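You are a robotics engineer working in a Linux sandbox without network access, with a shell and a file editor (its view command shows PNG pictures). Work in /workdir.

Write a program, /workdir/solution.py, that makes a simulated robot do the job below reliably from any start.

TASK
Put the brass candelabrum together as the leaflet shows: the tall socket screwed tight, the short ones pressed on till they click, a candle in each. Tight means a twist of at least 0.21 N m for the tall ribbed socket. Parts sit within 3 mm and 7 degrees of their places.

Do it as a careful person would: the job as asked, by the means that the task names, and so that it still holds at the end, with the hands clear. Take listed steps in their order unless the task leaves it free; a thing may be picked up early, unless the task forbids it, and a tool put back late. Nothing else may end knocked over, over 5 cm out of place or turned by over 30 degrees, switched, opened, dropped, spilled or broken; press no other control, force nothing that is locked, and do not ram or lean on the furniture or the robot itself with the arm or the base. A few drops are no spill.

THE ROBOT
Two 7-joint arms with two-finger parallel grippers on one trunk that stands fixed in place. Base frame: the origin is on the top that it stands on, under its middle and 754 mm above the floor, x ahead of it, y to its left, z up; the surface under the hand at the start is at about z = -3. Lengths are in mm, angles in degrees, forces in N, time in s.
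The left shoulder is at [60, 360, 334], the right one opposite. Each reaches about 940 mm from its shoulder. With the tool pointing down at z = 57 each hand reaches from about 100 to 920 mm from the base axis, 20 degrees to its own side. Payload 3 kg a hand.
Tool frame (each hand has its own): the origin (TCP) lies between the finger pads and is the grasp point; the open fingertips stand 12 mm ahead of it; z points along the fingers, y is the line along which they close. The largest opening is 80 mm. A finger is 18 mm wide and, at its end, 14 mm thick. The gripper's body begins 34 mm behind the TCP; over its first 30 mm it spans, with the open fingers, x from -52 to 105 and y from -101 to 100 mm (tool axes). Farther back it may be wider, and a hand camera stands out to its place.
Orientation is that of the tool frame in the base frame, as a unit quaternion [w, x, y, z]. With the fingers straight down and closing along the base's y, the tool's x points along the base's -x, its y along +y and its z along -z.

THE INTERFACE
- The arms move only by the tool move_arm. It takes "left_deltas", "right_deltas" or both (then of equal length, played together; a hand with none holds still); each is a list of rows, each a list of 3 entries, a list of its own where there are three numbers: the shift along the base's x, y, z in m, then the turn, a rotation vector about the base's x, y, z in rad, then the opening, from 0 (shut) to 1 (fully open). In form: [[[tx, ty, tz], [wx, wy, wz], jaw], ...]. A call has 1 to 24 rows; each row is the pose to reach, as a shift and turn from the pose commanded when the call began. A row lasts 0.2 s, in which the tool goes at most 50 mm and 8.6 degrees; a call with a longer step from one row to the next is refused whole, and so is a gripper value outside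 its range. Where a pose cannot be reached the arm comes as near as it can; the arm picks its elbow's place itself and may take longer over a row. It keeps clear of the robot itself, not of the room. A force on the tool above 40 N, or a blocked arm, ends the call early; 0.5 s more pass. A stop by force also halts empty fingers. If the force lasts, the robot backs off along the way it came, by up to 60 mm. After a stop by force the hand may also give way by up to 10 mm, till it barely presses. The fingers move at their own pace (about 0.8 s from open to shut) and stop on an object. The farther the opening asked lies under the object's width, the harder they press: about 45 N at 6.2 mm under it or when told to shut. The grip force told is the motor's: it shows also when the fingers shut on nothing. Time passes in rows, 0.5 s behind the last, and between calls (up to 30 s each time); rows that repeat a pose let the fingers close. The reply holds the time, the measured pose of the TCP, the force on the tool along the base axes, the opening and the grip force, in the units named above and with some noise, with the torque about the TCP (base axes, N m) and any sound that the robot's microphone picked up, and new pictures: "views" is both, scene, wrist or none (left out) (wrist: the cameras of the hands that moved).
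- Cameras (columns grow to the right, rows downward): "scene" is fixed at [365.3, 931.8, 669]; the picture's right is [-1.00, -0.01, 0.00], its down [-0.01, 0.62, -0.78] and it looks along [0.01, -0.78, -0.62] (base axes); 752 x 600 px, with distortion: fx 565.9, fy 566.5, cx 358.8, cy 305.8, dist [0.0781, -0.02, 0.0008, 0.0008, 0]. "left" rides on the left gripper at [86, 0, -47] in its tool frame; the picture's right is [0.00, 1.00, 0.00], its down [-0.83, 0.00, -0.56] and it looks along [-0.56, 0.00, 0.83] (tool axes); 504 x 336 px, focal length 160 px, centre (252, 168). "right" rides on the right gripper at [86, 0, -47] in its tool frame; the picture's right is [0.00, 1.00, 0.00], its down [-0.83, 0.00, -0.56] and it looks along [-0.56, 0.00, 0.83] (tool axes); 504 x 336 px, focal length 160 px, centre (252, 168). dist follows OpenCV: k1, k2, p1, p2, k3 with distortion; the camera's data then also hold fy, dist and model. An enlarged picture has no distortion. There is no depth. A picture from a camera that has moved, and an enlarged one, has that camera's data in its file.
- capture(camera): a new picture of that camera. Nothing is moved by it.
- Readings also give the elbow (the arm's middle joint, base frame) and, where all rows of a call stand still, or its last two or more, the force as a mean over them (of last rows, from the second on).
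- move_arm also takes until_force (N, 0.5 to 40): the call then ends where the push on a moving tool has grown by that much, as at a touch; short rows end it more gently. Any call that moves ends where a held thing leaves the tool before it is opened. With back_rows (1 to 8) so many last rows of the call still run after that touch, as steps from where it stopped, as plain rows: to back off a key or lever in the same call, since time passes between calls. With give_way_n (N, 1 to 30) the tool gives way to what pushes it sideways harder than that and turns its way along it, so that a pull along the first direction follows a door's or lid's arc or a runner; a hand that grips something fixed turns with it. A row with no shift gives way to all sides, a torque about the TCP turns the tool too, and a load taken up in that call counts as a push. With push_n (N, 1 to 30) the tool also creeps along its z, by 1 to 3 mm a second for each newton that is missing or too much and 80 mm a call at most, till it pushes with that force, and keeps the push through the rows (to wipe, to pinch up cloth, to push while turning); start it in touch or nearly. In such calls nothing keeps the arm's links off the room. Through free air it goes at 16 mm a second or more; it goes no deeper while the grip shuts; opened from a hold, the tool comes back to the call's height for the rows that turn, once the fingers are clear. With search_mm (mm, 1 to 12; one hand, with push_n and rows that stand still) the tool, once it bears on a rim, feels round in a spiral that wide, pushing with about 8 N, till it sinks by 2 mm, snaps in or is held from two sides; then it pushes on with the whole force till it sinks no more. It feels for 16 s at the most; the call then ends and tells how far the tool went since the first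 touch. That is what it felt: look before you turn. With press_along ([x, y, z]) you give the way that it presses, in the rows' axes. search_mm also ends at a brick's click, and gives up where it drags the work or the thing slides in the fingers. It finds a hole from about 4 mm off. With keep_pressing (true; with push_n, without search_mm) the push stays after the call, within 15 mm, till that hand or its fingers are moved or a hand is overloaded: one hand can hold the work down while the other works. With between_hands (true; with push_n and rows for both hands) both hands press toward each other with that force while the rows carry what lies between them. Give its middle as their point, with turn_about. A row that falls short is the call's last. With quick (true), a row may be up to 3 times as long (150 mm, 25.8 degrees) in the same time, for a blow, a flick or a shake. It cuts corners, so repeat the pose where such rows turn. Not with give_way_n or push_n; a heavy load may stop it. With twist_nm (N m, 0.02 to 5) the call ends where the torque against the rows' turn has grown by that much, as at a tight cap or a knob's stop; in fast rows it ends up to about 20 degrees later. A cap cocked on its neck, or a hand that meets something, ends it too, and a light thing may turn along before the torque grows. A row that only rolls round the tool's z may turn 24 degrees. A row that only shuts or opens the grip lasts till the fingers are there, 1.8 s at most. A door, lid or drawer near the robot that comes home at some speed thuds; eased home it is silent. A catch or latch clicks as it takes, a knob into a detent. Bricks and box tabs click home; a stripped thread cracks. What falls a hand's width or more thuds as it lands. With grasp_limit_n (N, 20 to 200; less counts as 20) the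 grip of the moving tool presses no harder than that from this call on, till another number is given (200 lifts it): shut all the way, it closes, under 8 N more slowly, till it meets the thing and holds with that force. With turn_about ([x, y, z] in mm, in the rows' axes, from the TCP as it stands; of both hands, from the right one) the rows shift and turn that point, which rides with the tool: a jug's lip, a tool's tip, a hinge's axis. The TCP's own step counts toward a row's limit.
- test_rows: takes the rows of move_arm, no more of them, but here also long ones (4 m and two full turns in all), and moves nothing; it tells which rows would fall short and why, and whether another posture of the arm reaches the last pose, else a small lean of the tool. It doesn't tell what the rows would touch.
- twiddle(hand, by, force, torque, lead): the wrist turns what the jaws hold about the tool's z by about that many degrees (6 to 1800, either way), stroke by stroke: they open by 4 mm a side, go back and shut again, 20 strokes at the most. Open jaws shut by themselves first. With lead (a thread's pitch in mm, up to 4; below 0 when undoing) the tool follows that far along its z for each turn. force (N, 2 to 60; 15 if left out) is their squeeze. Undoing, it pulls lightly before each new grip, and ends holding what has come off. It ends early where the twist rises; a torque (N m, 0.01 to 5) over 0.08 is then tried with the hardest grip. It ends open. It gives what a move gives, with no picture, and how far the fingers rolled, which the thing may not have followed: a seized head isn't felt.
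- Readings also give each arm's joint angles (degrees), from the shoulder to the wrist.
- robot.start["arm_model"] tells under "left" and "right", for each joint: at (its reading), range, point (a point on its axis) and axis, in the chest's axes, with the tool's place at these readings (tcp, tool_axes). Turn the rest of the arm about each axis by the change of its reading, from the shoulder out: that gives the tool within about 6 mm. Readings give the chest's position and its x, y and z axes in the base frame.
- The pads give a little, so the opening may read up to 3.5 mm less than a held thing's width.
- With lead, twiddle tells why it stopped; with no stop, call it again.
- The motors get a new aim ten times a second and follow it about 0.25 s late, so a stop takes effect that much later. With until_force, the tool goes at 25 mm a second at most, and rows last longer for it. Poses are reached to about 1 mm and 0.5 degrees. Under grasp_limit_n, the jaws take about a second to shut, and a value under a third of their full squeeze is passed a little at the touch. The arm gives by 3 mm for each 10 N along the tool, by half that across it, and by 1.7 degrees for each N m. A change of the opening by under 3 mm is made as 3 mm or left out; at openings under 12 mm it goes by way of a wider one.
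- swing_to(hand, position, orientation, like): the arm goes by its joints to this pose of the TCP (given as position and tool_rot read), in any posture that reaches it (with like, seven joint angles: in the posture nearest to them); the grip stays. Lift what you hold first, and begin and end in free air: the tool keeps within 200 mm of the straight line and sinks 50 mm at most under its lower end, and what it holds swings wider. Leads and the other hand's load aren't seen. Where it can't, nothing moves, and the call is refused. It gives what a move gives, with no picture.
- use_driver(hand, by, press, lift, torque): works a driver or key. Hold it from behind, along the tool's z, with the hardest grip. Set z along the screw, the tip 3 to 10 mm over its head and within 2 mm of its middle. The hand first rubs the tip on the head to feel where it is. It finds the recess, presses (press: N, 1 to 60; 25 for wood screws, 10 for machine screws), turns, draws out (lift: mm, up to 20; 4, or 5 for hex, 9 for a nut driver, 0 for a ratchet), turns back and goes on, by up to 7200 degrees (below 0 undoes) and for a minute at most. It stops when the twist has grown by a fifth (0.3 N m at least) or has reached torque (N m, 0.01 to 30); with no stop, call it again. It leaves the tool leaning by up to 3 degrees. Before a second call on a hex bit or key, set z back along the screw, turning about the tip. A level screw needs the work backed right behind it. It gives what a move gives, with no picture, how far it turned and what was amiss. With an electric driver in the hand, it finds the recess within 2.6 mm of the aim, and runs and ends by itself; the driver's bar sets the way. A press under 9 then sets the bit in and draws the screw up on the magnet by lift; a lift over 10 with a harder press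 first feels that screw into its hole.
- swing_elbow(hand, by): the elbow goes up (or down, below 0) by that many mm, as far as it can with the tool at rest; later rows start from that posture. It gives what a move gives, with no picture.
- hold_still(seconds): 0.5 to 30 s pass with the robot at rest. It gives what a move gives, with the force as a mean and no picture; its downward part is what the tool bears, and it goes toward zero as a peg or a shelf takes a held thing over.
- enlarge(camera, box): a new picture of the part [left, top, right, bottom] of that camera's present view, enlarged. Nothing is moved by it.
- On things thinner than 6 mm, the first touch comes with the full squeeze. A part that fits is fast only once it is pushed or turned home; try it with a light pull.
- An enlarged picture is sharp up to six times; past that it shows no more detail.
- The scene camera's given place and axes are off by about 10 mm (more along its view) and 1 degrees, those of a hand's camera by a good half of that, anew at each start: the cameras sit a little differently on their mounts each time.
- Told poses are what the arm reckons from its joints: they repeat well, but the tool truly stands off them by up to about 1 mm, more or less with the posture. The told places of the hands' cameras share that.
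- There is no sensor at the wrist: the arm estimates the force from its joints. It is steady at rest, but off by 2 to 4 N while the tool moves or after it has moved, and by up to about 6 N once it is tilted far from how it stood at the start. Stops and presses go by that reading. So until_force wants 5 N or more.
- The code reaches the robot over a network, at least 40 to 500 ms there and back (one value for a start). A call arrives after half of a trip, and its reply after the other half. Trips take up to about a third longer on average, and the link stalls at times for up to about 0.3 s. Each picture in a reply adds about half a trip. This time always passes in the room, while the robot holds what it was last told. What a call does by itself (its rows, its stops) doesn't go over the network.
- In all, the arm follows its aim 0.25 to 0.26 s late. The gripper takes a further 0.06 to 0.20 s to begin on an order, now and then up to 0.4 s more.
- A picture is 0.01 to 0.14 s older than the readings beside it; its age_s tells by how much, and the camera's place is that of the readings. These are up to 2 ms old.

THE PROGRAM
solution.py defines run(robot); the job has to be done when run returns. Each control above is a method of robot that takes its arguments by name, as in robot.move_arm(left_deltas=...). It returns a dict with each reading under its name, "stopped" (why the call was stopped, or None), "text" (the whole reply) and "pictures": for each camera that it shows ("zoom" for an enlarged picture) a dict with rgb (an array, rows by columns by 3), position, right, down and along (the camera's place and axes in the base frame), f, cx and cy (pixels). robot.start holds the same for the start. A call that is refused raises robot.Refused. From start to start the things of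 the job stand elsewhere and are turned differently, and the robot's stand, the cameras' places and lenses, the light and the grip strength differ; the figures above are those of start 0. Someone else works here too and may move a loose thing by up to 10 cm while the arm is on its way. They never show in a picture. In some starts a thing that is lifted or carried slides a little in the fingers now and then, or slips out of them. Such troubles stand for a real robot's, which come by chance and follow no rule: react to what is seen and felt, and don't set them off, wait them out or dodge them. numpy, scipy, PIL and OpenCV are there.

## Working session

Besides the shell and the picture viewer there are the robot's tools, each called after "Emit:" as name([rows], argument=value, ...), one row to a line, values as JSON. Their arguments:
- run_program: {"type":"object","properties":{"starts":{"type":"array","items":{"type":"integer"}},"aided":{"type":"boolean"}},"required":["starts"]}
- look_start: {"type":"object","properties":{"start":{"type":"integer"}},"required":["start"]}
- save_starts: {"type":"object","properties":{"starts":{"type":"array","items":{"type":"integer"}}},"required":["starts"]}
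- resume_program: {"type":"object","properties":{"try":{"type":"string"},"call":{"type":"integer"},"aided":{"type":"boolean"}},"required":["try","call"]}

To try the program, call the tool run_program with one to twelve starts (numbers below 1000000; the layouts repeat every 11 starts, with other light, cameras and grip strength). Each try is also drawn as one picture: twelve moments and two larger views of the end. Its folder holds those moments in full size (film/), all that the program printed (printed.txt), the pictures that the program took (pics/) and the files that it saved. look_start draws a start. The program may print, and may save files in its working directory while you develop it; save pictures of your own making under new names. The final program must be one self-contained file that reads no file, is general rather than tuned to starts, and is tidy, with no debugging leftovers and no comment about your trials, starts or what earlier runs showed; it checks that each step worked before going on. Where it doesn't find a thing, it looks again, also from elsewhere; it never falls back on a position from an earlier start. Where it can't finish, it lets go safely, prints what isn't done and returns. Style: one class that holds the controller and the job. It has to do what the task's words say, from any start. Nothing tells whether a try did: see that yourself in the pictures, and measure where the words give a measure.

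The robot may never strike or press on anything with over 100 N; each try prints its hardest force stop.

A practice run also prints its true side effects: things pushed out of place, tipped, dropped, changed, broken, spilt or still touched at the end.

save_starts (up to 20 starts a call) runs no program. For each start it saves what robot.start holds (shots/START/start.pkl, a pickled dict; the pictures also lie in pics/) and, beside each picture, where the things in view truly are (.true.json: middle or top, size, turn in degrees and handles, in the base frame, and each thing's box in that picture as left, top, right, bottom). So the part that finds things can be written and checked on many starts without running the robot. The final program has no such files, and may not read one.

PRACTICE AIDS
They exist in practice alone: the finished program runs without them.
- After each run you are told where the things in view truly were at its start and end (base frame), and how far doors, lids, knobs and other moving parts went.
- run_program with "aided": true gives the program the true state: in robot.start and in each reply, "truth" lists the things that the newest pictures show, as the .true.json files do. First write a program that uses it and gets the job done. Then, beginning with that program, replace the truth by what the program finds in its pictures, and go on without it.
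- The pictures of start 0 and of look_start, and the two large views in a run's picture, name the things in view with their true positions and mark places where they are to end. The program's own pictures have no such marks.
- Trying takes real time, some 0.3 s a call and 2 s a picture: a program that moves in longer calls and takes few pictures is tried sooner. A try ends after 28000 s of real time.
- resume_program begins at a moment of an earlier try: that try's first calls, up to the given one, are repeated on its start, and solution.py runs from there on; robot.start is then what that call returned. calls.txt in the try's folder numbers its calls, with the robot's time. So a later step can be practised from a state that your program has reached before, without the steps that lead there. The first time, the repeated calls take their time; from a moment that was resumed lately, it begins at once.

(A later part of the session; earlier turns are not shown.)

View /workdir/v/a.png

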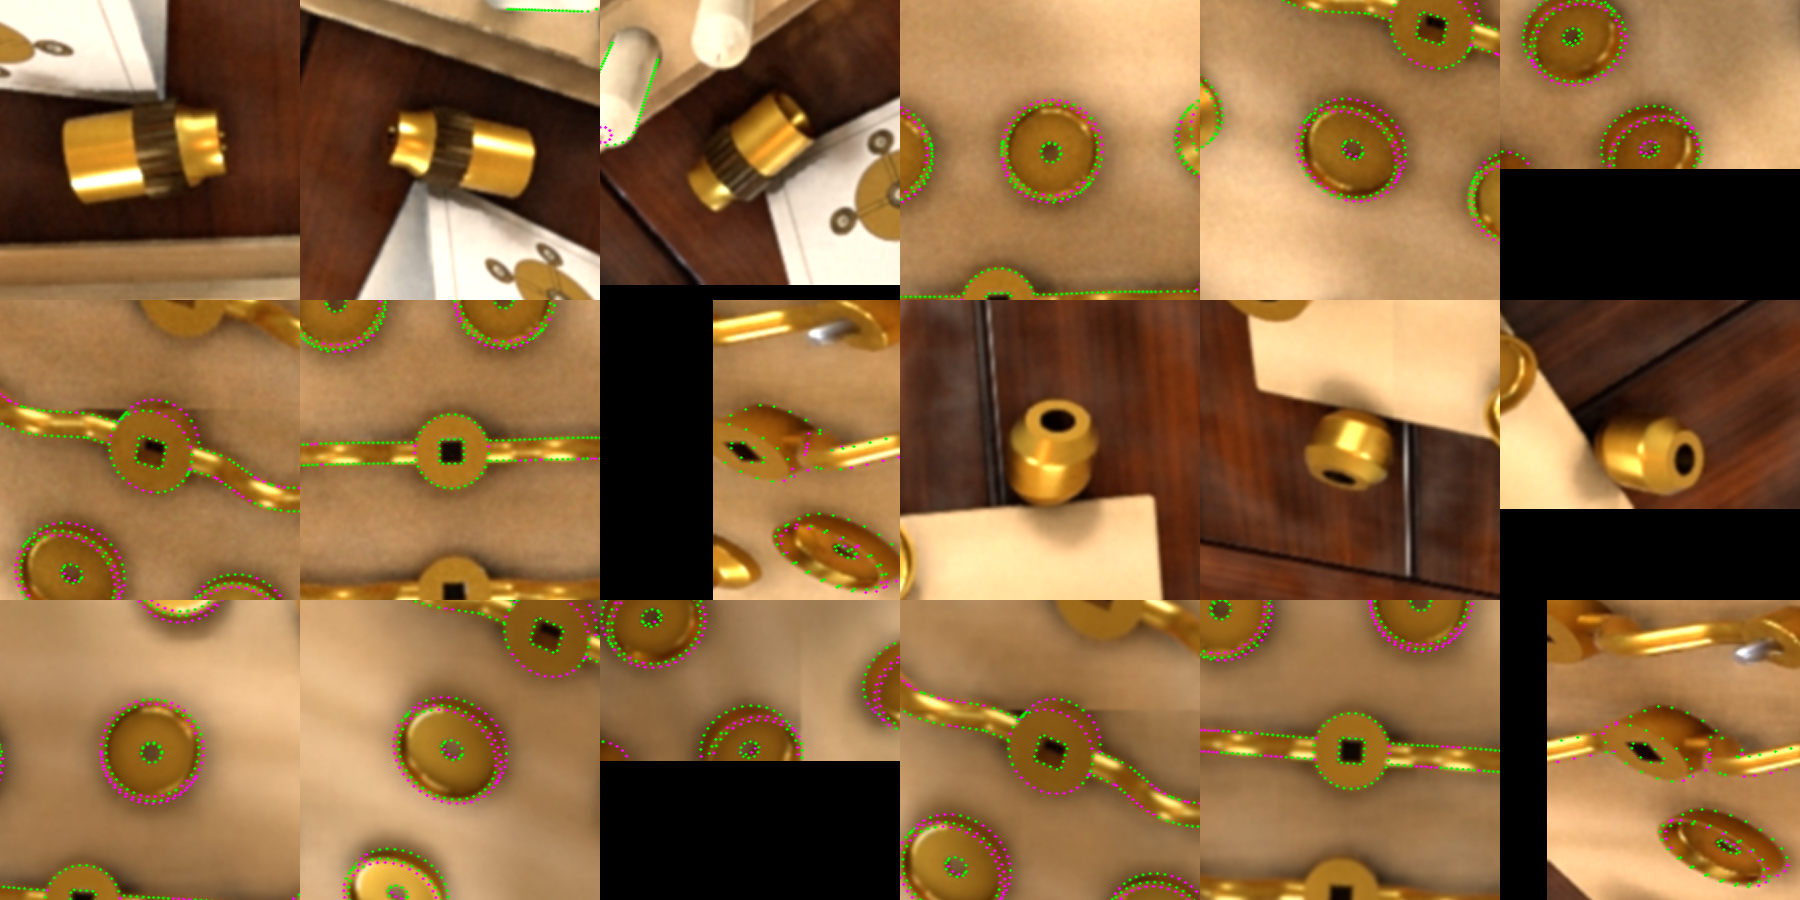

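```bash
cd /workdir && ls && wc -l src/*.py dev/*.py && cat build.py && cat src/a_head.py src/b_shapes.py
```

```text
build.py
dev
mont.py
pics
runs
shots
solution.py
src
start0
v
    89 src/a_head.py
   175 src/b_shapes.py
   207 src/c_vision.py
    83 src/d_arms.py
    45 src/e_job.py
   176 src/f_control.py
    29 src/g_seeing.py
    52 src/h_survey.py
    90 src/i_search.py
   159 src/j_hands.py
    79 src/k_job.py
    58 dev/cal.py
    16 dev/cal2.py
    24 dev/cal3.py
     9 dev/data.py
    37 dev/dbg.py
    26 dev/fing.py
    28 dev/ikid.py
    52 dev/meas.py
    14 dev/off.py
    13 dev/orth.py
  1188 dev/sol.py
     9 dev/t1.py
    26 dev/t2.py
     8 dev/t3.py
    14 dev/t4.py
    15 dev/t5.py
     8 dev/t6.py
    16 dev/t7.py
    10 dev/t_survey.py
    64 dev/x.py
  2819 total
import glob,sys,re
s=''.join(open(f).read() for f in sorted(glob.glob('/workdir/src/[a-y]_*.py'))).rstrip()+'\n'
open('/workdir/dev/sol.py','w').write(s+'\n\ndef log(*a): print(*a)\ndef show(*a,**k): pass\n')
if sys.argv[1:]:
    for extra in sys.argv[1:]: s+='\n\n'+open(extra).read()
else: s=re.sub(r'.*#D\n','',s)
open('/workdir/solution.py','w').write(s)
"""Puts the brass candelabrum together with two arms and their hand cameras.

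Lengths are in mm, angles in degrees, forces in N; poses are 4 x 4 matrices in the base frame.
"""
from contextlib import suppress
from functools import lru_cache
from itertools import product
from types import SimpleNamespace as Record

import cv2
import numpy as np
from scipy import ndimage
from scipy.spatial.transform import Rotation

cv2.setNumThreads(1)

# ---------------------------------------------------------------------------------- geometry

X, Y, Z = np.eye(3)


def unit(v):
    return v / np.maximum(np.linalg.norm(v, axis=-1, keepdims=True), 1e-9)


def frame(place=(0, 0, 0), axes=np.eye(3)):
    pose = np.eye(4)
    pose[:3, :3], pose[:3, 3] = axes, place
    return pose


def turn(axis, angle):
    return frame(axes=Rotation.from_rotvec(np.radians(angle) * axis).as_matrix())


def inverse(pose):
    return np.linalg.inv(pose)


def carry(pose, points):
    return points @ pose[:3, :3].T + pose[:3, 3]


def pointing(place, yaw, tilt):
    """A tool pose with the fingers down, turned by yaw and tilted so that its camera rises."""
    return frame(place) @ turn(Z, yaw) @ turn(Y, 180 + tilt)


def shifted(pose, by):
    return frame(by) @ pose


def nudged(pose, twist):
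    """The pose after a shift and a turn (rotation vector) about its own origin, in base axes."""
    return frame(pose[:3, 3] + twist[:3], Rotation.from_rotvec(twist[3:]).as_matrix() @ pose[:3, :3])


def twist_between(a, b):
    rotation = Rotation.from_matrix(b[..., :3, :3] @ np.swapaxes(a[..., :3, :3], -1, -2))
    return np.concatenate([b[..., :3, 3] - a[..., :3, 3], rotation.as_rotvec()], -1)


def line(a, b, step, angle=4):
    """Poses from a (left out) straight to b, in steps no longer and turns no wider than given."""
    twist = twist_between(a, b)
    count = int(max(np.linalg.norm(twist[:3]) / step, np.degrees(np.linalg.norm(twist[3:])) / angle)) + 1
    return [nudged(a, twist * (i + 1) / count) for i in range(count)]


def angle_between(a, b):
    return np.degrees(np.arccos(np.clip(np.sum(unit(a) * unit(b), -1), -1, 1)))


def heading(v):
    return np.degrees(np.arctan2(v[1], v[0]))


def spaced(a, b, step):
    """Points from a to b, each in the middle of a piece at most step long."""
    count = max(1, int(np.ceil(np.linalg.norm(np.subtract(b, a)) / step)))
    return a + np.outer((np.arange(count) + 0.5) / count, np.subtract(b, a))


def lattice(reach, step):
    """Offsets in steps that fill a box reaching so far either way along x, y and z."""
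    ranges = (np.arange(-int(r / step), int(r / step) + 1) * float(step) for r in reach)
    return np.stack(np.meshgrid(*ranges, indexing="ij"), -1).reshape(-1, 3)


# ------------------------------------------------------------------------------------ shapes
# A thing's own frame stands in the middle of its underside, with z up.


def box(low, high, pose=np.eye(4)):
    low, high = np.array(low, float), np.array(high, float)
    return pose @ frame((low + high) / 2), np.abs(high - low) / 2


def shape(*profiles, at=None, boxes=(), rods=(), lines=()):
    """Turned bodies (radius, height pairs, standing at x = at), boxes, round rods and drawn lines."""
    lathes = [(x * X, tuple(profile)) for x, profile in zip(at or [0] * len(profiles), profiles)]
    extremes = [o + (s * r, s * r, z) for o, profile in lathes for r, z in profile for s in (-1, 1)]
    extremes += [carry(pose, half * s) for pose, half in boxes for s in product((-1, 1), repeat=3)]
    extremes += [end + s * radius for *ends, radius in rods for end in ends for s in (-1, 1)]
    extremes += [end for ends in lines for end in ends]
    low, high = np.min(extremes, 0), np.max(extremes, 0)
    return Record(lathes=lathes, boxes=boxes, rods=rods, lines=np.array(lines), middle=(low + high) / 2,
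                  half=(high - low) / 2, height=high[2], radius=high[1])


TUBE = np.array([(16, 0, 8), (27, 0, 8.5), (41, 0, 21), (48, 0, 23.3), (55, 0, 21), (70, 0, 8.5), (88, 0, 8)])
SQUARE_HOLE = np.array([(5.3, 5.3, 16), (-5.3, 5.3, 16), (-5.3, -5.3, 16), (5.3, -5.3, 16)])
BOSS = [(0, 0), (11.9, 0), (11.9, 16), (3.9, 16), (3.9, 27), (2.85, 29.5), (0, 29.5)]
NECK = [(0, 13), (4.25, 13), (4.25, 0), (12, 0), (12, 8), (15, 14)]
CANDLE = [(0, 0), (10.35, 0), (10.35, 88), (3, 100), (0, 100)]
RACK_HOLES = (-104, -52, 0, 52, 104)
RACK = box((-130, -20, 20), (130, 20, 23))
SHAPES = {
    "foot": shape([(0, 0), (74.6, 0), (74.6, 9.7), (63, 14), (31, 20), (21.8, 30), (0, 30)],
                  [(0, 150), (5, 150), (3.9, 158), (3.9, 173.3), (3, 175), (0, 175)],
                  boxes=[box((-5, -5, 30), (5, 5, 150))]),
    "column": shape([(7.6, 0), (18.8, 0), (18.8, 5), (12.8, 9), (17.4, 23), (17.4, 35), (10.9, 60.5), (16, 65),
                     (16, 70), (7.6, 70), (7.6, 0)]),
    "arm": shape([(5.3, 0), (16, 0), (16, 16), (5.3, 16)], BOSS, BOSS, at=(0, -100, 100),
                 rods=[(a * (s, 1, 1), b * (s, 1, 1), 4.5) for a, b in zip(TUBE, TUBE[1:]) for s in (-1, 1)],
                 lines=list(zip(SQUARE_HOLE, np.roll(SQUARE_HOLE, 1, 0)))),
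    "ball": shape([(7.6, 0), (13, 0), (18.4, 7.4), (18.4, 22.6), (13, 30), (7.6, 30), (7.6, 0)]),
    "pan": shape([(4.45, 0), (22, 0), (22, 9), (20, 9), (20, 3), (4.45, 3), (4.45, 0)]),
    "tall socket": shape(NECK + [(16.6, 14), (16.6, 30), (15, 30), (15, 56), (12.1, 56), (11, 52), (11, 34), (0, 34)]),
    "short socket": shape(NECK + [(15, 40), (12.1, 40), (11, 36), (11, 18), (0, 18)]),
    "candle": shape(CANDLE),
    "tray": shape(boxes=[box((-134.6, -134.6, 0), (134.6, 134.6, 10))]),
    "rack": shape(boxes=[RACK, box((-130, -20, 0), (-120, 20, 20)), box((120, -20, 0), (130, 20, 20))]),
    "full rack": shape(*[CANDLE] * 5, at=RACK_HOLES, boxes=[RACK]),
    "leaflet": shape(boxes=[box((0, -210, 0), (2, 210, 297), turn(Y, 31))]),
    "leaflet room": shape(boxes=[box((-12, -225, 0), (150, 225, 312), turn(Y, 30))]),
    "table": shape(boxes=[box((-500, -1200, -60), (1300, 1200, 0))]),
    "clutter": shape(boxes=[box((-600, -300, 0), (600, 300, 310))]),
    "arm base": shape([(0, 0), (78, 0), (78, 45), (64, 140), (64, 334), (0, 334)],
                      boxes=[box((-155, -97, 0), (40, 97, 55))]),
    "post": shape([(0, 0), (60, 0), (60, 155), (0, 155)], boxes=[box((-160, -50, 100), (45, 50, 900))]),
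    "finger": shape(boxes=[box((-9.5, 0, -5.5), (9.5, 15, 12)), box((-10.5, 11, -36), (10.5, 27, -20)),
                           box((-10, 3, -32), (10, 12, -7), turn(X, 30)), box((-16, -45, -90), (16, 100, -33))]),
    "finger edges": shape(lines=[((8.8, 0.5, -5.5), (8.8, 8.5, -5.5)), ((-8.8, 0.5, -5.4), (-8.8, 7.5, -5.4)),
                                 ((8.8, 9.1, -5.5), (8.8, 9.4, 7.5)), ((8.7, 14.2, -5.5), (8.7, 14.2, 7.5)),
                                 ((8, 8.1, -5.5), (-8.8, 8.1, -5.5)), ((8.7, 15.6, -5.6), (9.3, 25.4, -22)),
                                 ((8.7, 8.3, -5.7), (9.3, 17.5, -22.2))]),
}


@lru_cache(None)
def distance_table(profile):
    """Signed distances to a profile, in cells of 0.25 mm that reach 40 mm beyond it."""
    points = np.array(profile, float)
    solid = np.zeros((int(points[:, 1].max() + 80) * 4, int(points[:, 0].max() + 40) * 4), np.uint8)
    cv2.fillPoly(solid, [np.round((points + (0, 40)) * 4).astype(np.int32)], 1)
    outside, inside = (cv2.distanceTransform(m, cv2.DIST_L2, cv2.DIST_MASK_PRECISE) for m in (1 - solid, solid))
    return (outside - np.maximum(inside - 1, 0)) / 4


def rod_distance(points, a, b):
    along = np.clip((points - a) @ (b - a) / max((b - a) @ (b - a), 1e-9), 0, 1)
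    return np.linalg.norm(points - a - along[..., None] * (b - a), axis=-1)


def distance(form, points):
    """Signed distance from points (in its own frame) to a shape."""
    nearest = np.full(points.shape[:-1], np.inf)
    for origin, profile in form.lathes:
        table, p = distance_table(profile), points - origin
        out, up = np.hypot(p[..., 0], p[..., 1]) * 4, (p[..., 2] + 40) * 4
        column, row = np.minimum(out, table.shape[1] - 1), np.clip(up, 0, table.shape[0] - 1)
        beyond = np.hypot(out - column, up - row) / 5
        nearest = np.minimum(nearest, table[(row + 0.5).astype(int), (column + 0.5).astype(int)] + beyond)
    for pose, half in form.boxes:
        out = np.abs((points - pose[:3, 3]) @ pose[:3, :3]) - half
        nearest = np.minimum(nearest, np.linalg.norm(np.maximum(out, 0), axis=-1) + np.minimum(out.max(-1), 0))
    for a, b, radius in form.rods:
        nearest = np.minimum(nearest, rod_distance(points, a, b) - radius)
    return nearest


def lathe_edges(profile, eye, step):
    """Rims and outlines that a turned body may show to an eye, as runs of (points, tangents)."""
    corners = np.array(profile, float)
    along = unit(np.diff(corners, axis=0))
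    normals = along[:, ::-1] * (1, -1)
    away, bearing = max(np.hypot(eye[0], eye[1]), 1e-6), np.arctan2(eye[1], eye[0])
    for i, ((r, z), normal) in enumerate(zip(corners, normals)):
        if i or profile[0] == profile[-1]:
            angles = np.linspace(-np.pi, np.pi, max(10, int(2 * np.pi * r / step)), endpoint=False)
            before, after = (n[0] * (away * np.cos(angles) - r) + n[1] * (eye[2] - z) > 0
                             for n in (normals[i - 1], normal))
            sharp, convex = normals[i - 1] @ normal < 0.77, along[i - 1] @ normal > 0
            if convex:
                angles = angles[before | after if sharp else before ^ after] + bearing
                c, s = np.cos(angles), np.sin(angles)
                yield np.c_[r * c, r * s, z + 0 * c], np.c_[-s, c, 0 * c]
        if normal[0] > 0.05:
            cosine = (r - normal[1] * (eye[2] - z) / normal[0]) / away
            for side in (-1, 1) if abs(cosine) < 1 else ():
                angle = bearing + side * np.arccos(cosine)
                plane = np.array([(np.cos(angle), np.sin(angle), 0), Z])
                yield straight_edge(corners[i] @ plane, corners[i + 1] @ plane, step)


def straight_edge(a, b, step):
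    points = spaced(a, b, step)
    return points, np.tile(unit(np.subtract(b, a)), (len(points), 1))


def edges(form, eye, step):
    """Points and tangents of all edges of a shape for an eye, hidden or not, in the shape's frame."""
    runs = [(p + origin, t) for origin, profile in form.lathes for p, t in lathe_edges(profile, eye - origin, step)]
    runs += [straight_edge(a, b, step) for a, b in form.lines]
    for a, b, radius in form.rods:
        aside = radius * unit(np.cross(b - a, eye - a))
        runs += [straight_edge(a + s * aside, b + s * aside, step) for s in (-1, 1)]
    for (pose, half), axis, signs in product(form.boxes, range(3), product((-1, 1), repeat=2)):
        ends = [carry(pose, half * np.roll((s, *signs), axis)) for s in (-1, 1)]
        if np.max((eye - ends[0]) @ pose[:3, :3] * np.roll((0, *signs), axis)) > 0:
            runs.append(straight_edge(*ends, step))
    return tuple(np.concatenate(part) for part in zip(*runs))


def thing(kind, pose):
    return Record(key=object(), kind=kind, form=SHAPES[kind], pose=pose)


def middle(item):
    return carry(item.pose, item.form.middle)


def room(points, things, enough=100.0):
    """Distance from each point to the nearest of the things, or enough where it is more."""
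    flat = points.reshape(-1, 3)
    limit = np.broadcast_to(enough, points.shape[:-1]).ravel()
    nearest = limit.astype(float)
    for item in things:
        centre, extent = middle(item), np.abs(item.pose[:3, :3]) @ item.form.half
        near = np.flatnonzero(np.abs(flat[:, 1] - centre[1]) < extent[1] + limit)
        near = near[(np.abs(flat[near] - centre) - extent).max(1) < limit[near]]
        if len(near):
            nearest[near] = np.minimum(nearest[near], distance(item.form, carry(inverse(item.pose), flat[near])))
    return nearest.reshape(points.shape[:-1])


def hidden(points, eye, things):
    """Which of the points have one of the things between them and the eye."""
    covered = np.zeros(len(points), bool)
    rays, lengths = unit(eye - points), np.linalg.norm(eye - points, axis=1)
    for item in things:
        start = (points - item.pose[:3, 3]) @ item.pose[:3, :3]
        way = rays @ item.pose[:3, :3] + 1e-9
        low, high = ((item.form.middle + s * item.form.half - start) / way for s in (-1, 1))
        near = np.maximum(np.minimum(low, high).max(1), 1.0)
        far = np.minimum(np.maximum(low, high).min(1), lengths)
        test = np.flatnonzero((far > near) & ~covered)
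        if len(test):
            steps = np.linspace(near[test], far[test], 28, axis=1)
            covered[test] = distance(item.form, start[test, None] + steps[..., None] * way[test, None]).min(1) < -0.3
    return covered
```

```bash
cd /workdir && cat src/c_vision.py src/d_arms.py src/e_job.py
```

```text
# ------------------------------------------------------------------------------------ vision
# A view is a picture with its camera's pose, its lens and the hand that stands in its way.

OPPONENT = np.array([(0.35, 0, 1), (0.45, 0.8, -1), (0.2, -0.8, 0)], np.float32)
SAMPLES = np.linspace(-1, 1, 33)
NARROWING = np.linspace(0.3, 0, 7)


def project(view, points):
    """Column and row of each point, and whether it falls into the picture."""
    local = (points - view.pose[:3, 3]) @ view.pose[:3, :3]
    scale = view.f / np.maximum(local[..., 2], 1.0)
    u, v = view.cx - 0.5 + local[..., 0] * scale, view.cy - 0.5 + local[..., 1] * scale
    rows, columns = view.rgb.shape[:2]
    return u, v, (local[..., 2] > 20) & (u > 1) & (u < columns - 2) & (v > 1) & (v < rows - 2)


def colours(view, points):
    u, v, _ = project(view, points)
    maps = (m.reshape(len(m), -1).astype(np.float32) for m in (u, v))
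    found = cv2.remap(view.rgb, *maps, cv2.INTER_LINEAR, borderMode=cv2.BORDER_REPLICATE)
    return found.reshape(points.shape).astype(np.float32)


def visible_edges(item, view, others, step, within=None):
    """Points, tangents and normals of the edges that a view shows of a thing, within (centre, radius)."""
    eye = view.pose[:3, 3]
    points, tangents = edges(item.form, carry(inverse(item.pose), eye), step)
    points, tangents = carry(item.pose, points), tangents @ item.pose[:3, :3].T
    keep = project(view, points)[2]
    if within is not None:
        keep &= np.linalg.norm(points - within[0], axis=1) < within[1]
    keep[keep] = ~hidden(points[keep], eye, [item] + [o for o in list(others) + view.blinds if o is not item])
    return points[keep], tangents[keep], unit(np.cross(points[keep] - eye, tangents[keep]))


def edge_field(view, shrink):
    """The steps in a shrunk picture as complex numbers: their strength and twice their direction."""
    if shrink not in view.fields:
        small = cv2.resize(view.rgb, None, fx=1 / shrink, fy=1 / shrink, interpolation=cv2.INTER_AREA) @ OPPONENT
        squared = ((cv2.Scharr(small, -1, 1, 0) + 1j * cv2.Scharr(small, -1, 0, 1)) ** 2).sum(2) / 256
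        faint = (0.06 * (small[..., 0] + 15)) ** 2 + 9 * np.percentile(np.abs(squared), 20)
        view.fields[shrink] = np.pad(squared / (np.abs(squared) + faint), (0, 1)).astype(np.complex64)
    return view.fields[shrink]


def match(group, views, others, offsets, grain):
    """For each offset of a group of things, how well its edges run along steps about grain mm wide."""
    total, count = np.zeros(len(offsets)), 10
    for item, view in product(group, views):
        step = max(2 * grain, np.linalg.norm(item.form.half) / 20)
        points, _, normals = visible_edges(item, view, others, step)
        if len(points):
            shrink = max(1, round(grain * view.f / np.mean((points - view.pose[:3, 3]) @ view.pose[:3, 2])))
            across = np.exp(-2j * np.arctan2(normals @ view.pose[:3, 1], normals @ view.pose[:3, 0]))
            for some in np.array_split(np.arange(len(offsets)), 1 + len(offsets) * len(points) // 100000):
                u, v, inside = project(view, points + offsets[some, None])
                rows, columns = ((w * inside / shrink).astype(int) for w in (v + 0.5, u + 0.5))
                total[some] += (edge_field(view, shrink)[rows, columns] * inside @ across).real
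            count += len(points)
    return total / count


def best_matches(guesses, views, others, offsets, grain):
    """The guessed things, each at its best offset, from the best match down."""
    for item in guesses:
        scores = match([item], views, others, offsets, grain)
        item.pose, item.score = shifted(item.pose, offsets[scores.argmax()]), scores.max()
    return sorted(guesses, key=lambda item: -item.score)


def scan_edges(item, view, others, reach, within=None):
    """Looks across each visible edge of a thing for steps in the picture, up to reach mm either way.

    Gives the edge points, their normals and pixel sizes, and the offsets and strengths of the steps.
    """
    eye = view.pose[:3, 3]
    focus, size = within or (middle(item), np.linalg.norm(item.form.half))
    step = max(3.5 * np.linalg.norm(focus - eye) / view.f, min(size / 22, 2.5))
    points, tangents, normals = visible_edges(item, view, others, step, within)
    if len(points) < 6:
        return None
    pixel = (points - eye) @ view.pose[:3, 2] / view.f
    offsets = np.maximum(1.15 * reach, 9 * pixel)[:, None] * SAMPLES
    across = points[:, None] + offsets[..., None] * normals[:, None]
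    slide = (1.5 * pixel[:, None] * tangents)[:, None]
    shades = sum(colours(view, across + k * slide) for k in (-1, 0, 1)) @ OPPONENT / 3
    change = np.linalg.norm(shades[:, 4:] + shades[:, 3:-1] - shades[:, 1:-3] - shades[:, :-4], axis=2) / 2
    faint = np.hypot(0.04 * (shades[..., 0].mean(1, keepdims=True) + 15), 3 * np.percentile(change, 20))
    left, here, right = change[:, :-2], change[:, 1:-1], change[:, 2:]
    strength = np.where((here >= left) & (here > right), here ** 3 / (here ** 3 + faint ** 3), 0)
    fraction = np.clip((right - left) / np.maximum(2 * (2 * here - left - right), 1e-6), -0.5, 0.5)
    places = offsets[:, 3:-3] + fraction * (offsets[:, 1:2] - offsets[:, :1])
    best = np.argsort(-strength, axis=1)[:, :4]
    return Record(points=points, normals=normals, pixel=pixel, places=np.take_along_axis(places, best, 1),
                  strength=np.take_along_axis(strength, best, 1))


def joined(scans):
    return Record(**{key: np.concatenate([vars(scan)[key] for scan in scans]) for key in vars(scans[0])})


def slopes(scan, origin):
    """How far each edge point moves along its normal for a twist about origin."""
    return np.c_[scan.normals, np.cross(scan.points - origin, scan.normals)]


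def support(scan, moved=0.0, width=None):
    """For each edge point, how well a step in the picture bears it out (0 to 1)."""
    width = np.hypot(0.8 * scan.pixel, 0.25)[:, None] if width is None else width
    miss = (scan.places - np.asarray(moved)[..., None]) / width
    return (scan.strength * np.exp(-miss ** 2 / 2)).max(-1)


def settle(scan, jacobian, spread, change, drift, widths):
    """The change of the unknowns that lays the edges on the steps; drift + change is held within spread."""
    for width in widths:
        blur = np.hypot(np.hypot(0.7 * scan.pixel, 0.15), width)[:, None]
        miss = scan.places - (jacobian @ change)[:, None]
        weights = scan.strength * np.exp(-(miss / blur) ** 2 / 2)
        weights /= (weights.sum(1, keepdims=True) + 0.15) * 4 * blur ** 2
        scaled = jacobian * spread
        normal = (scaled.T * weights.sum(1)) @ scaled + np.eye(len(spread))
        change = spread * np.linalg.solve(normal, scaled.T @ (weights * scan.places).sum(1) - drift / spread)
    return change


def fit(group, views, others=(), reach=(3.0, 1.0), shift=(5, 5, 5), tilt=(0, 0, 0), within=None):
    """Moves a group of things as one, so that its edges lie on those in the views.

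    shift (mm) and tilt (degrees) are how far off it may be along and about the base axes.
    Returns the share of its edges that the pictures bear out.
    """
    spread = np.maximum(np.r_[shift, np.radians(tilt)], 1e-6)
    drift, score = np.zeros(6), 0.0
    for far in reach:
        scans = [scan_edges(item, view, list(others) + list(group), far, within) for item in group for view in views]
        scans = [scan for scan in scans if scan]
        if not scans:
            return 0.0
        scan, origin = joined(scans), middle(group[0]) if within is None else within[0]
        jacobian, change = slopes(scan, origin), np.zeros(6)
        if far == reach[0] and len(reach) > 1:
            grid = lattice(np.minimum(0.75 * far, 2 * spread[:3]), far / 4)
            some = Record(**{key: value[::1 + len(jacobian) // 250] for key, value in vars(scan).items()})
            change[:3] = grid[np.argmax(support(some, grid @ some.normals.T, far / 6).mean(1)
                                        - 0.01 * np.sum((grid / spread[:3]) ** 2, axis=1))]
        change = settle(scan, jacobian, spread, change, drift, far * NARROWING)
        motion = nudged(frame(origin), change) @ frame(-origin)
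        for item in group:
            item.pose = motion @ item.pose
        drift += change
        score = support(scan, jacobian @ change).mean()
    return score


def align(wide, near, things, reach):
    """Adjusts the cameras' mounts, the wide views and the standing things till all edges lie on the pictures'.

    near holds one view for each hand, which shows the edges of its fingers.
    """
    names = [view.arm.name for view in near]
    spread = [(4, 4, 4, 1, 1, 1)] * len(near) + [(0.3, 0.3, 0.3, 0.06, 0.06, 0.06)] * len(wide)
    spread = np.ravel(np.array(spread + [(8, 8, 5, 0.1, 0.1, 3)] * len(things)) * np.repeat((1, np.pi / 180), 3))
    drift = np.zeros_like(spread)
    for far in reach:
        scans, rows = [], []
        for v, view in enumerate(near + wide):
            for t, item in enumerate(view.marks if v < len(near) else things, len(near + wide)):
                scan = scan_edges(item, view, things, far / 4 if v < len(near) else far)
                if scan:
                    row = np.zeros((len(scan.points), len(spread) // 6, 6))
                    camera = -(slopes(scan, view.pose[:3, 3]).reshape(-1, 2, 3) @ view.pose[:3, :3]).reshape(-1, 6)
                    row[:, names.index(view.arm.name)] = camera
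                    if v >= len(near):
                        row[:, v], row[:, t] = camera, slopes(scan, item.pose[:3, 3])
                    scans.append(scan)
                    rows.append(row.reshape(len(row), -1))
        change = settle(joined(scans), np.vstack(rows), spread, 0 * drift, drift, far * NARROWING)
        drift += change
        twists = change.reshape(-1, 6)
        for view, twist in zip(near, twists):
            view.arm.mount = view.arm.mount @ nudged(np.eye(4), twist)
            view.pose = view.told @ view.arm.mount
        for view, twist in zip(wide, twists[len(near):]):
            view.pose = view.pose @ nudged(np.eye(4), twist + twists[names.index(view.arm.name)])
        for item, twist in zip(things, twists[len(near + wide):]):
            item.pose = nudged(item.pose, twist)


def blobs(views, grid, screens, white):
    """Places on a grid (3 mm cells) where the views agree on a small brass or white patch, the plainest first."""
    total, count = np.zeros((2, *grid.shape[:2]))
    for view in views:
        seen = project(view, grid)[2]
        seen[seen] = ~hidden(grid[seen], view.pose[:3, 3], screens + view.blinds)
        red, green, blue = np.moveaxis(colours(view, grid), 2, 0)
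        brass = (green - blue) / (green + blue + 25) - np.maximum((red - green) / (red + green + 10) - 0.25, 0)
        total += seen * (1.5 * blue / (blue + 120) if white else brass)
        count += seen
    tint = ndimage.gaussian_filter(total / np.maximum(count, 1), 2.5)
    tint /= np.maximum(ndimage.gaussian_filter(np.minimum(count, 1), 2.5), 0.7)
    tint -= ndimage.grey_opening(tint, 21)
    peaks = np.argwhere((tint == ndimage.maximum_filter(tint, 7)) & (tint > 0.04))
    return sorted(((tint[i, j], grid[i, j]) for i, j in peaks), key=lambda peak: -peak[0])


# -------------------------------------------------------------------------------------- arms
# For keeping clear of things, a hand and an arm are balls (x, y, z, radius), their margin included.

FINGER_BALLS = np.array([(x, y, z, 4) for x in (-5.5, 0, 5.5) for y, z in
                         ((4, 8), (10.5, 8), (4, 3), (10.5, 3), (4, -2), (11, -3), (14.5, -9), (18.5, -15), (22, -21))]
                        + [(x, 19, -29, 9) for x in (-3, 3)])
BODY_BALLS = np.array([(0, y, -50, 18) for y in np.linspace(-88, 88, 17)]
                      + [(0, y, z, 27) for y in np.linspace(-80, 80, 7) for z in (-64, -84)]
                      + [(-38, y, z, 20) for y in (-8, 8) for z in (-62, -82)]
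                      + [(92, y, -62, 21) for y in (-12, 12)] + [(72, 0, -84, 16), (50, 0, -96, 16)]
                      + [(0, 0, z, 56) for z in (-135, -170, -205, -225)])


def hand_balls(opening):
    finger = FINGER_BALLS + (0, opening / 2, 0, 0)
    return np.vstack([finger, finger * (1, -1, 1, 1), BODY_BALLS])


def load_balls(kind, grip):
    """Balls round a held part, in the tool's frame."""
    form = SHAPES[kind]
    radius = form.half.min()
    centres = lattice(form.half - radius, max(form.half.max() - radius, 1) / np.ceil(form.half.max() / radius))
    if kind == "pan":
        centres = centres[np.linalg.norm(centres, axis=1) < form.radius - 3]
    return np.c_[carry(grip, centres + form.middle), np.full(len(centres), 1.3 * radius)]


def placed(balls, tools):
    return balls[:, :3] @ np.swapaxes(tools[:, :3, :3], 1, 2) + tools[:, None, :3, 3]


def kinematics(model, joints):
    """Points on the joints' axes, the axes and the tool's pose, for each row of joint angles."""
    links, points, axes = np.tile(model.chest, (len(joints), 1, 1)), [], []
    for point, axis, angles in zip(model.point, model.axis, np.radians(joints - model.at).T):
        points.append(links[:, :3, :3] @ point + links[:, :3, 3])
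        axes.append(links[:, :3, :3] @ axis)
        links[:, :3, :3] = links[:, :3, :3] @ Rotation.from_rotvec(np.outer(angles, axis)).as_matrix()
        links[:, :3, 3] = points[-1] - links[:, :3, :3] @ point
    return np.stack(points, 1), np.stack(axes, 1), links @ frame(model.tcp, model.tool_axes.T)


def link_balls(model, joints):
    """Centres of balls of 65 mm radius along the upper arm, and along the elbow and forearm."""
    points, axes, _ = (np.swapaxes(part, 0, 1) for part in kinematics(model, joints))
    forearm = axes[4] * np.sign((model.point[3] - model.point[4]) @ model.axis[4])
    upper = [points[1] + s * axes[1] for s in (-65, 65)]
    upper += [points[1] + s * (points[2] - points[1]) for s in (0.25, 0.5, 0.75)]
    lower = [points[3] + s * axes[3] for s in (-45, 45)] + [points[4] + s * forearm for s in (250, 330)]
    lower += [points[4] + s * forearm + t * axes[5] for s in (0, 80, 160) for t in (-50, 50)]
    return np.stack(upper, 1), np.stack(lower, 1)


def follow(model, joints, goals, rounds):
    """Joint angles that reach the goals by the least motion, as the robot finds them, and what is missed."""
    for _ in range(rounds):
        points, axes, tools = kinematics(model, joints)
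        jacobian = np.concatenate([np.cross(axes, tools[:, None, :3, 3] - points) / 1000, axes], 2)
        miss = twist_between(tools, goals) / (1000, 1000, 1000, 1, 1, 1)
        normal = np.swapaxes(jacobian, 1, 2) @ jacobian + 1e-5 * np.eye(6)
        step = np.degrees(jacobian @ np.linalg.solve(normal, miss[..., None]))[..., 0]
        joints = joints + step / np.maximum(1, np.abs(step).max(1, keepdims=True) / 15)
    return joints, np.linalg.norm(miss, axis=1)


def postures(model, goals):
    """Joint angles with the elbow up for each goal, and how many degrees they stay from the joints' ends."""
    away = goals[:, :3, 3] - 200 * goals[:, :3, 2] - carry(model.chest, model.point[0])
    joints = np.tile([0.0, 15, 0, 135, 0, 30, 0], (len(goals), 1))
    joints[:, 0] = heading(away.T) * model.axis[0, 2]
    relative = np.swapaxes(kinematics(model, joints)[2], 1, 2) @ goals
    roll = heading([relative[:, 0, 0] + relative[:, 1, 1], relative[:, 1, 0] - relative[:, 0, 1]])
    joints[:, 6] = roll * (model.axis[6] @ model.tool_axes[2])
    joints, miss = follow(model, joints, goals, 14)
    joints[:, 6] = (joints[:, 6] - model.range[6].mean() + 180) % 360 + model.range[6].mean() - 180
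    return joints, np.where(miss < 0.003, leeway(model, joints), -1.0)


def leeway(model, joints):
    return np.minimum(joints - model.range[:, 0], model.range[:, 1] - joints).min(-1)


# ------------------------------------------------------------------------------------- parts
# count: how many there are; rests: the tilts at which it can lie; holds: heights of the TCP on its axis, each
# with the width that the fingers meet there; lean: how far the hand may lean from its axis while it is fitted.

PARTS = {
    "column": Record(count=1, rests=(0, 92.5, 180), holds=((73, 32), (29, 35)), lean=60),
    "arm": Record(count=2, rests=(0,), holds=((15.5, 32),), lean=15),
    "ball": Record(count=1, rests=(0, 54, 90), holds=((17, 36),), lean=60),
    "pan": Record(count=5, rests=(0, 22, 180), holds=((14.5, 44), (15.7, 44)), lean=35),
    "tall socket": Record(count=1, rests=(0, 90, 180), holds=((46, 30),), lean=0),
    "short socket": Record(count=4, rests=(0, 90, 180), holds=((33, 30),), lean=0),
    "candle": Record(count=5, rests=(0, 90), holds=((79, 21), (65, 21)), lean=60),
}
LEANS = (0, 15, 25, 35, 45, 52, 60, 75, 90, 105, 120, 135)
PLAY = 8  # the fingers open by so much more than a part's width
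WORK_AREA = np.array((260, 90, 0)), (290, 600, 0)
CAMERA = frame((86, 0, -47), np.transpose([Y, (-0.8264, 0, -0.5631), (-0.5631, 0, 0.8264)]))
FOCUS, PICTURE = 160, np.array((504, 336))
STATIONS = [(420, 300, 350, -170, 0), (430, 380, 350, -10, 34), (330, 120, 350, 45, 18)]


def resting(kind, place, tilt, yaw):
    """The pose of a part that lies, tilted and turned, with its middle over a place."""
    form, lean = SHAPES[kind], turn(X, tilt)
    corners = np.array([(0, -r, z) for _, profile in form.lathes for r, z in profile]) - form.middle
    return frame(place - carry(lean, corners)[:, 2].min() * Z) @ turn(Z, yaw) @ lean @ frame(-form.middle)


@lru_cache(None)
def grips(kind):
    """The ways to hold a part: its pose in the tool's frame, the width between the fingers and the hand's lean."""
    form = SHAPES[kind]
    ways = [Record(pose=inverse(pointing(height * Z, 0, lean)), width=width, lean=abs(lean), cost=0.5 * rank)
            for rank, (height, width) in enumerate(PARTS[kind].holds) for lean in LEANS + tuple(-a for a in LEANS[1:])]
    if "socket" in kind:
        ends = [frame((-11, 0, form.height / 2), np.transpose([s * Y, s * Z, X])) for s in (-1, 1)]
        ways += [Record(pose=inverse(tool), width=form.height, lean=90, cost=2) for tool in ends]
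    return [way for way in ways if (room(BODY_BALLS[:, :3], [thing(kind, way.pose)]) > BODY_BALLS[:, 3]).all()]


def spins(kind):
    """Turns about its axis that leave a part looking the same."""
    return np.array([turn(Z, angle) for angle in range(0, 360, 180 if kind == "arm" else 15)])
```

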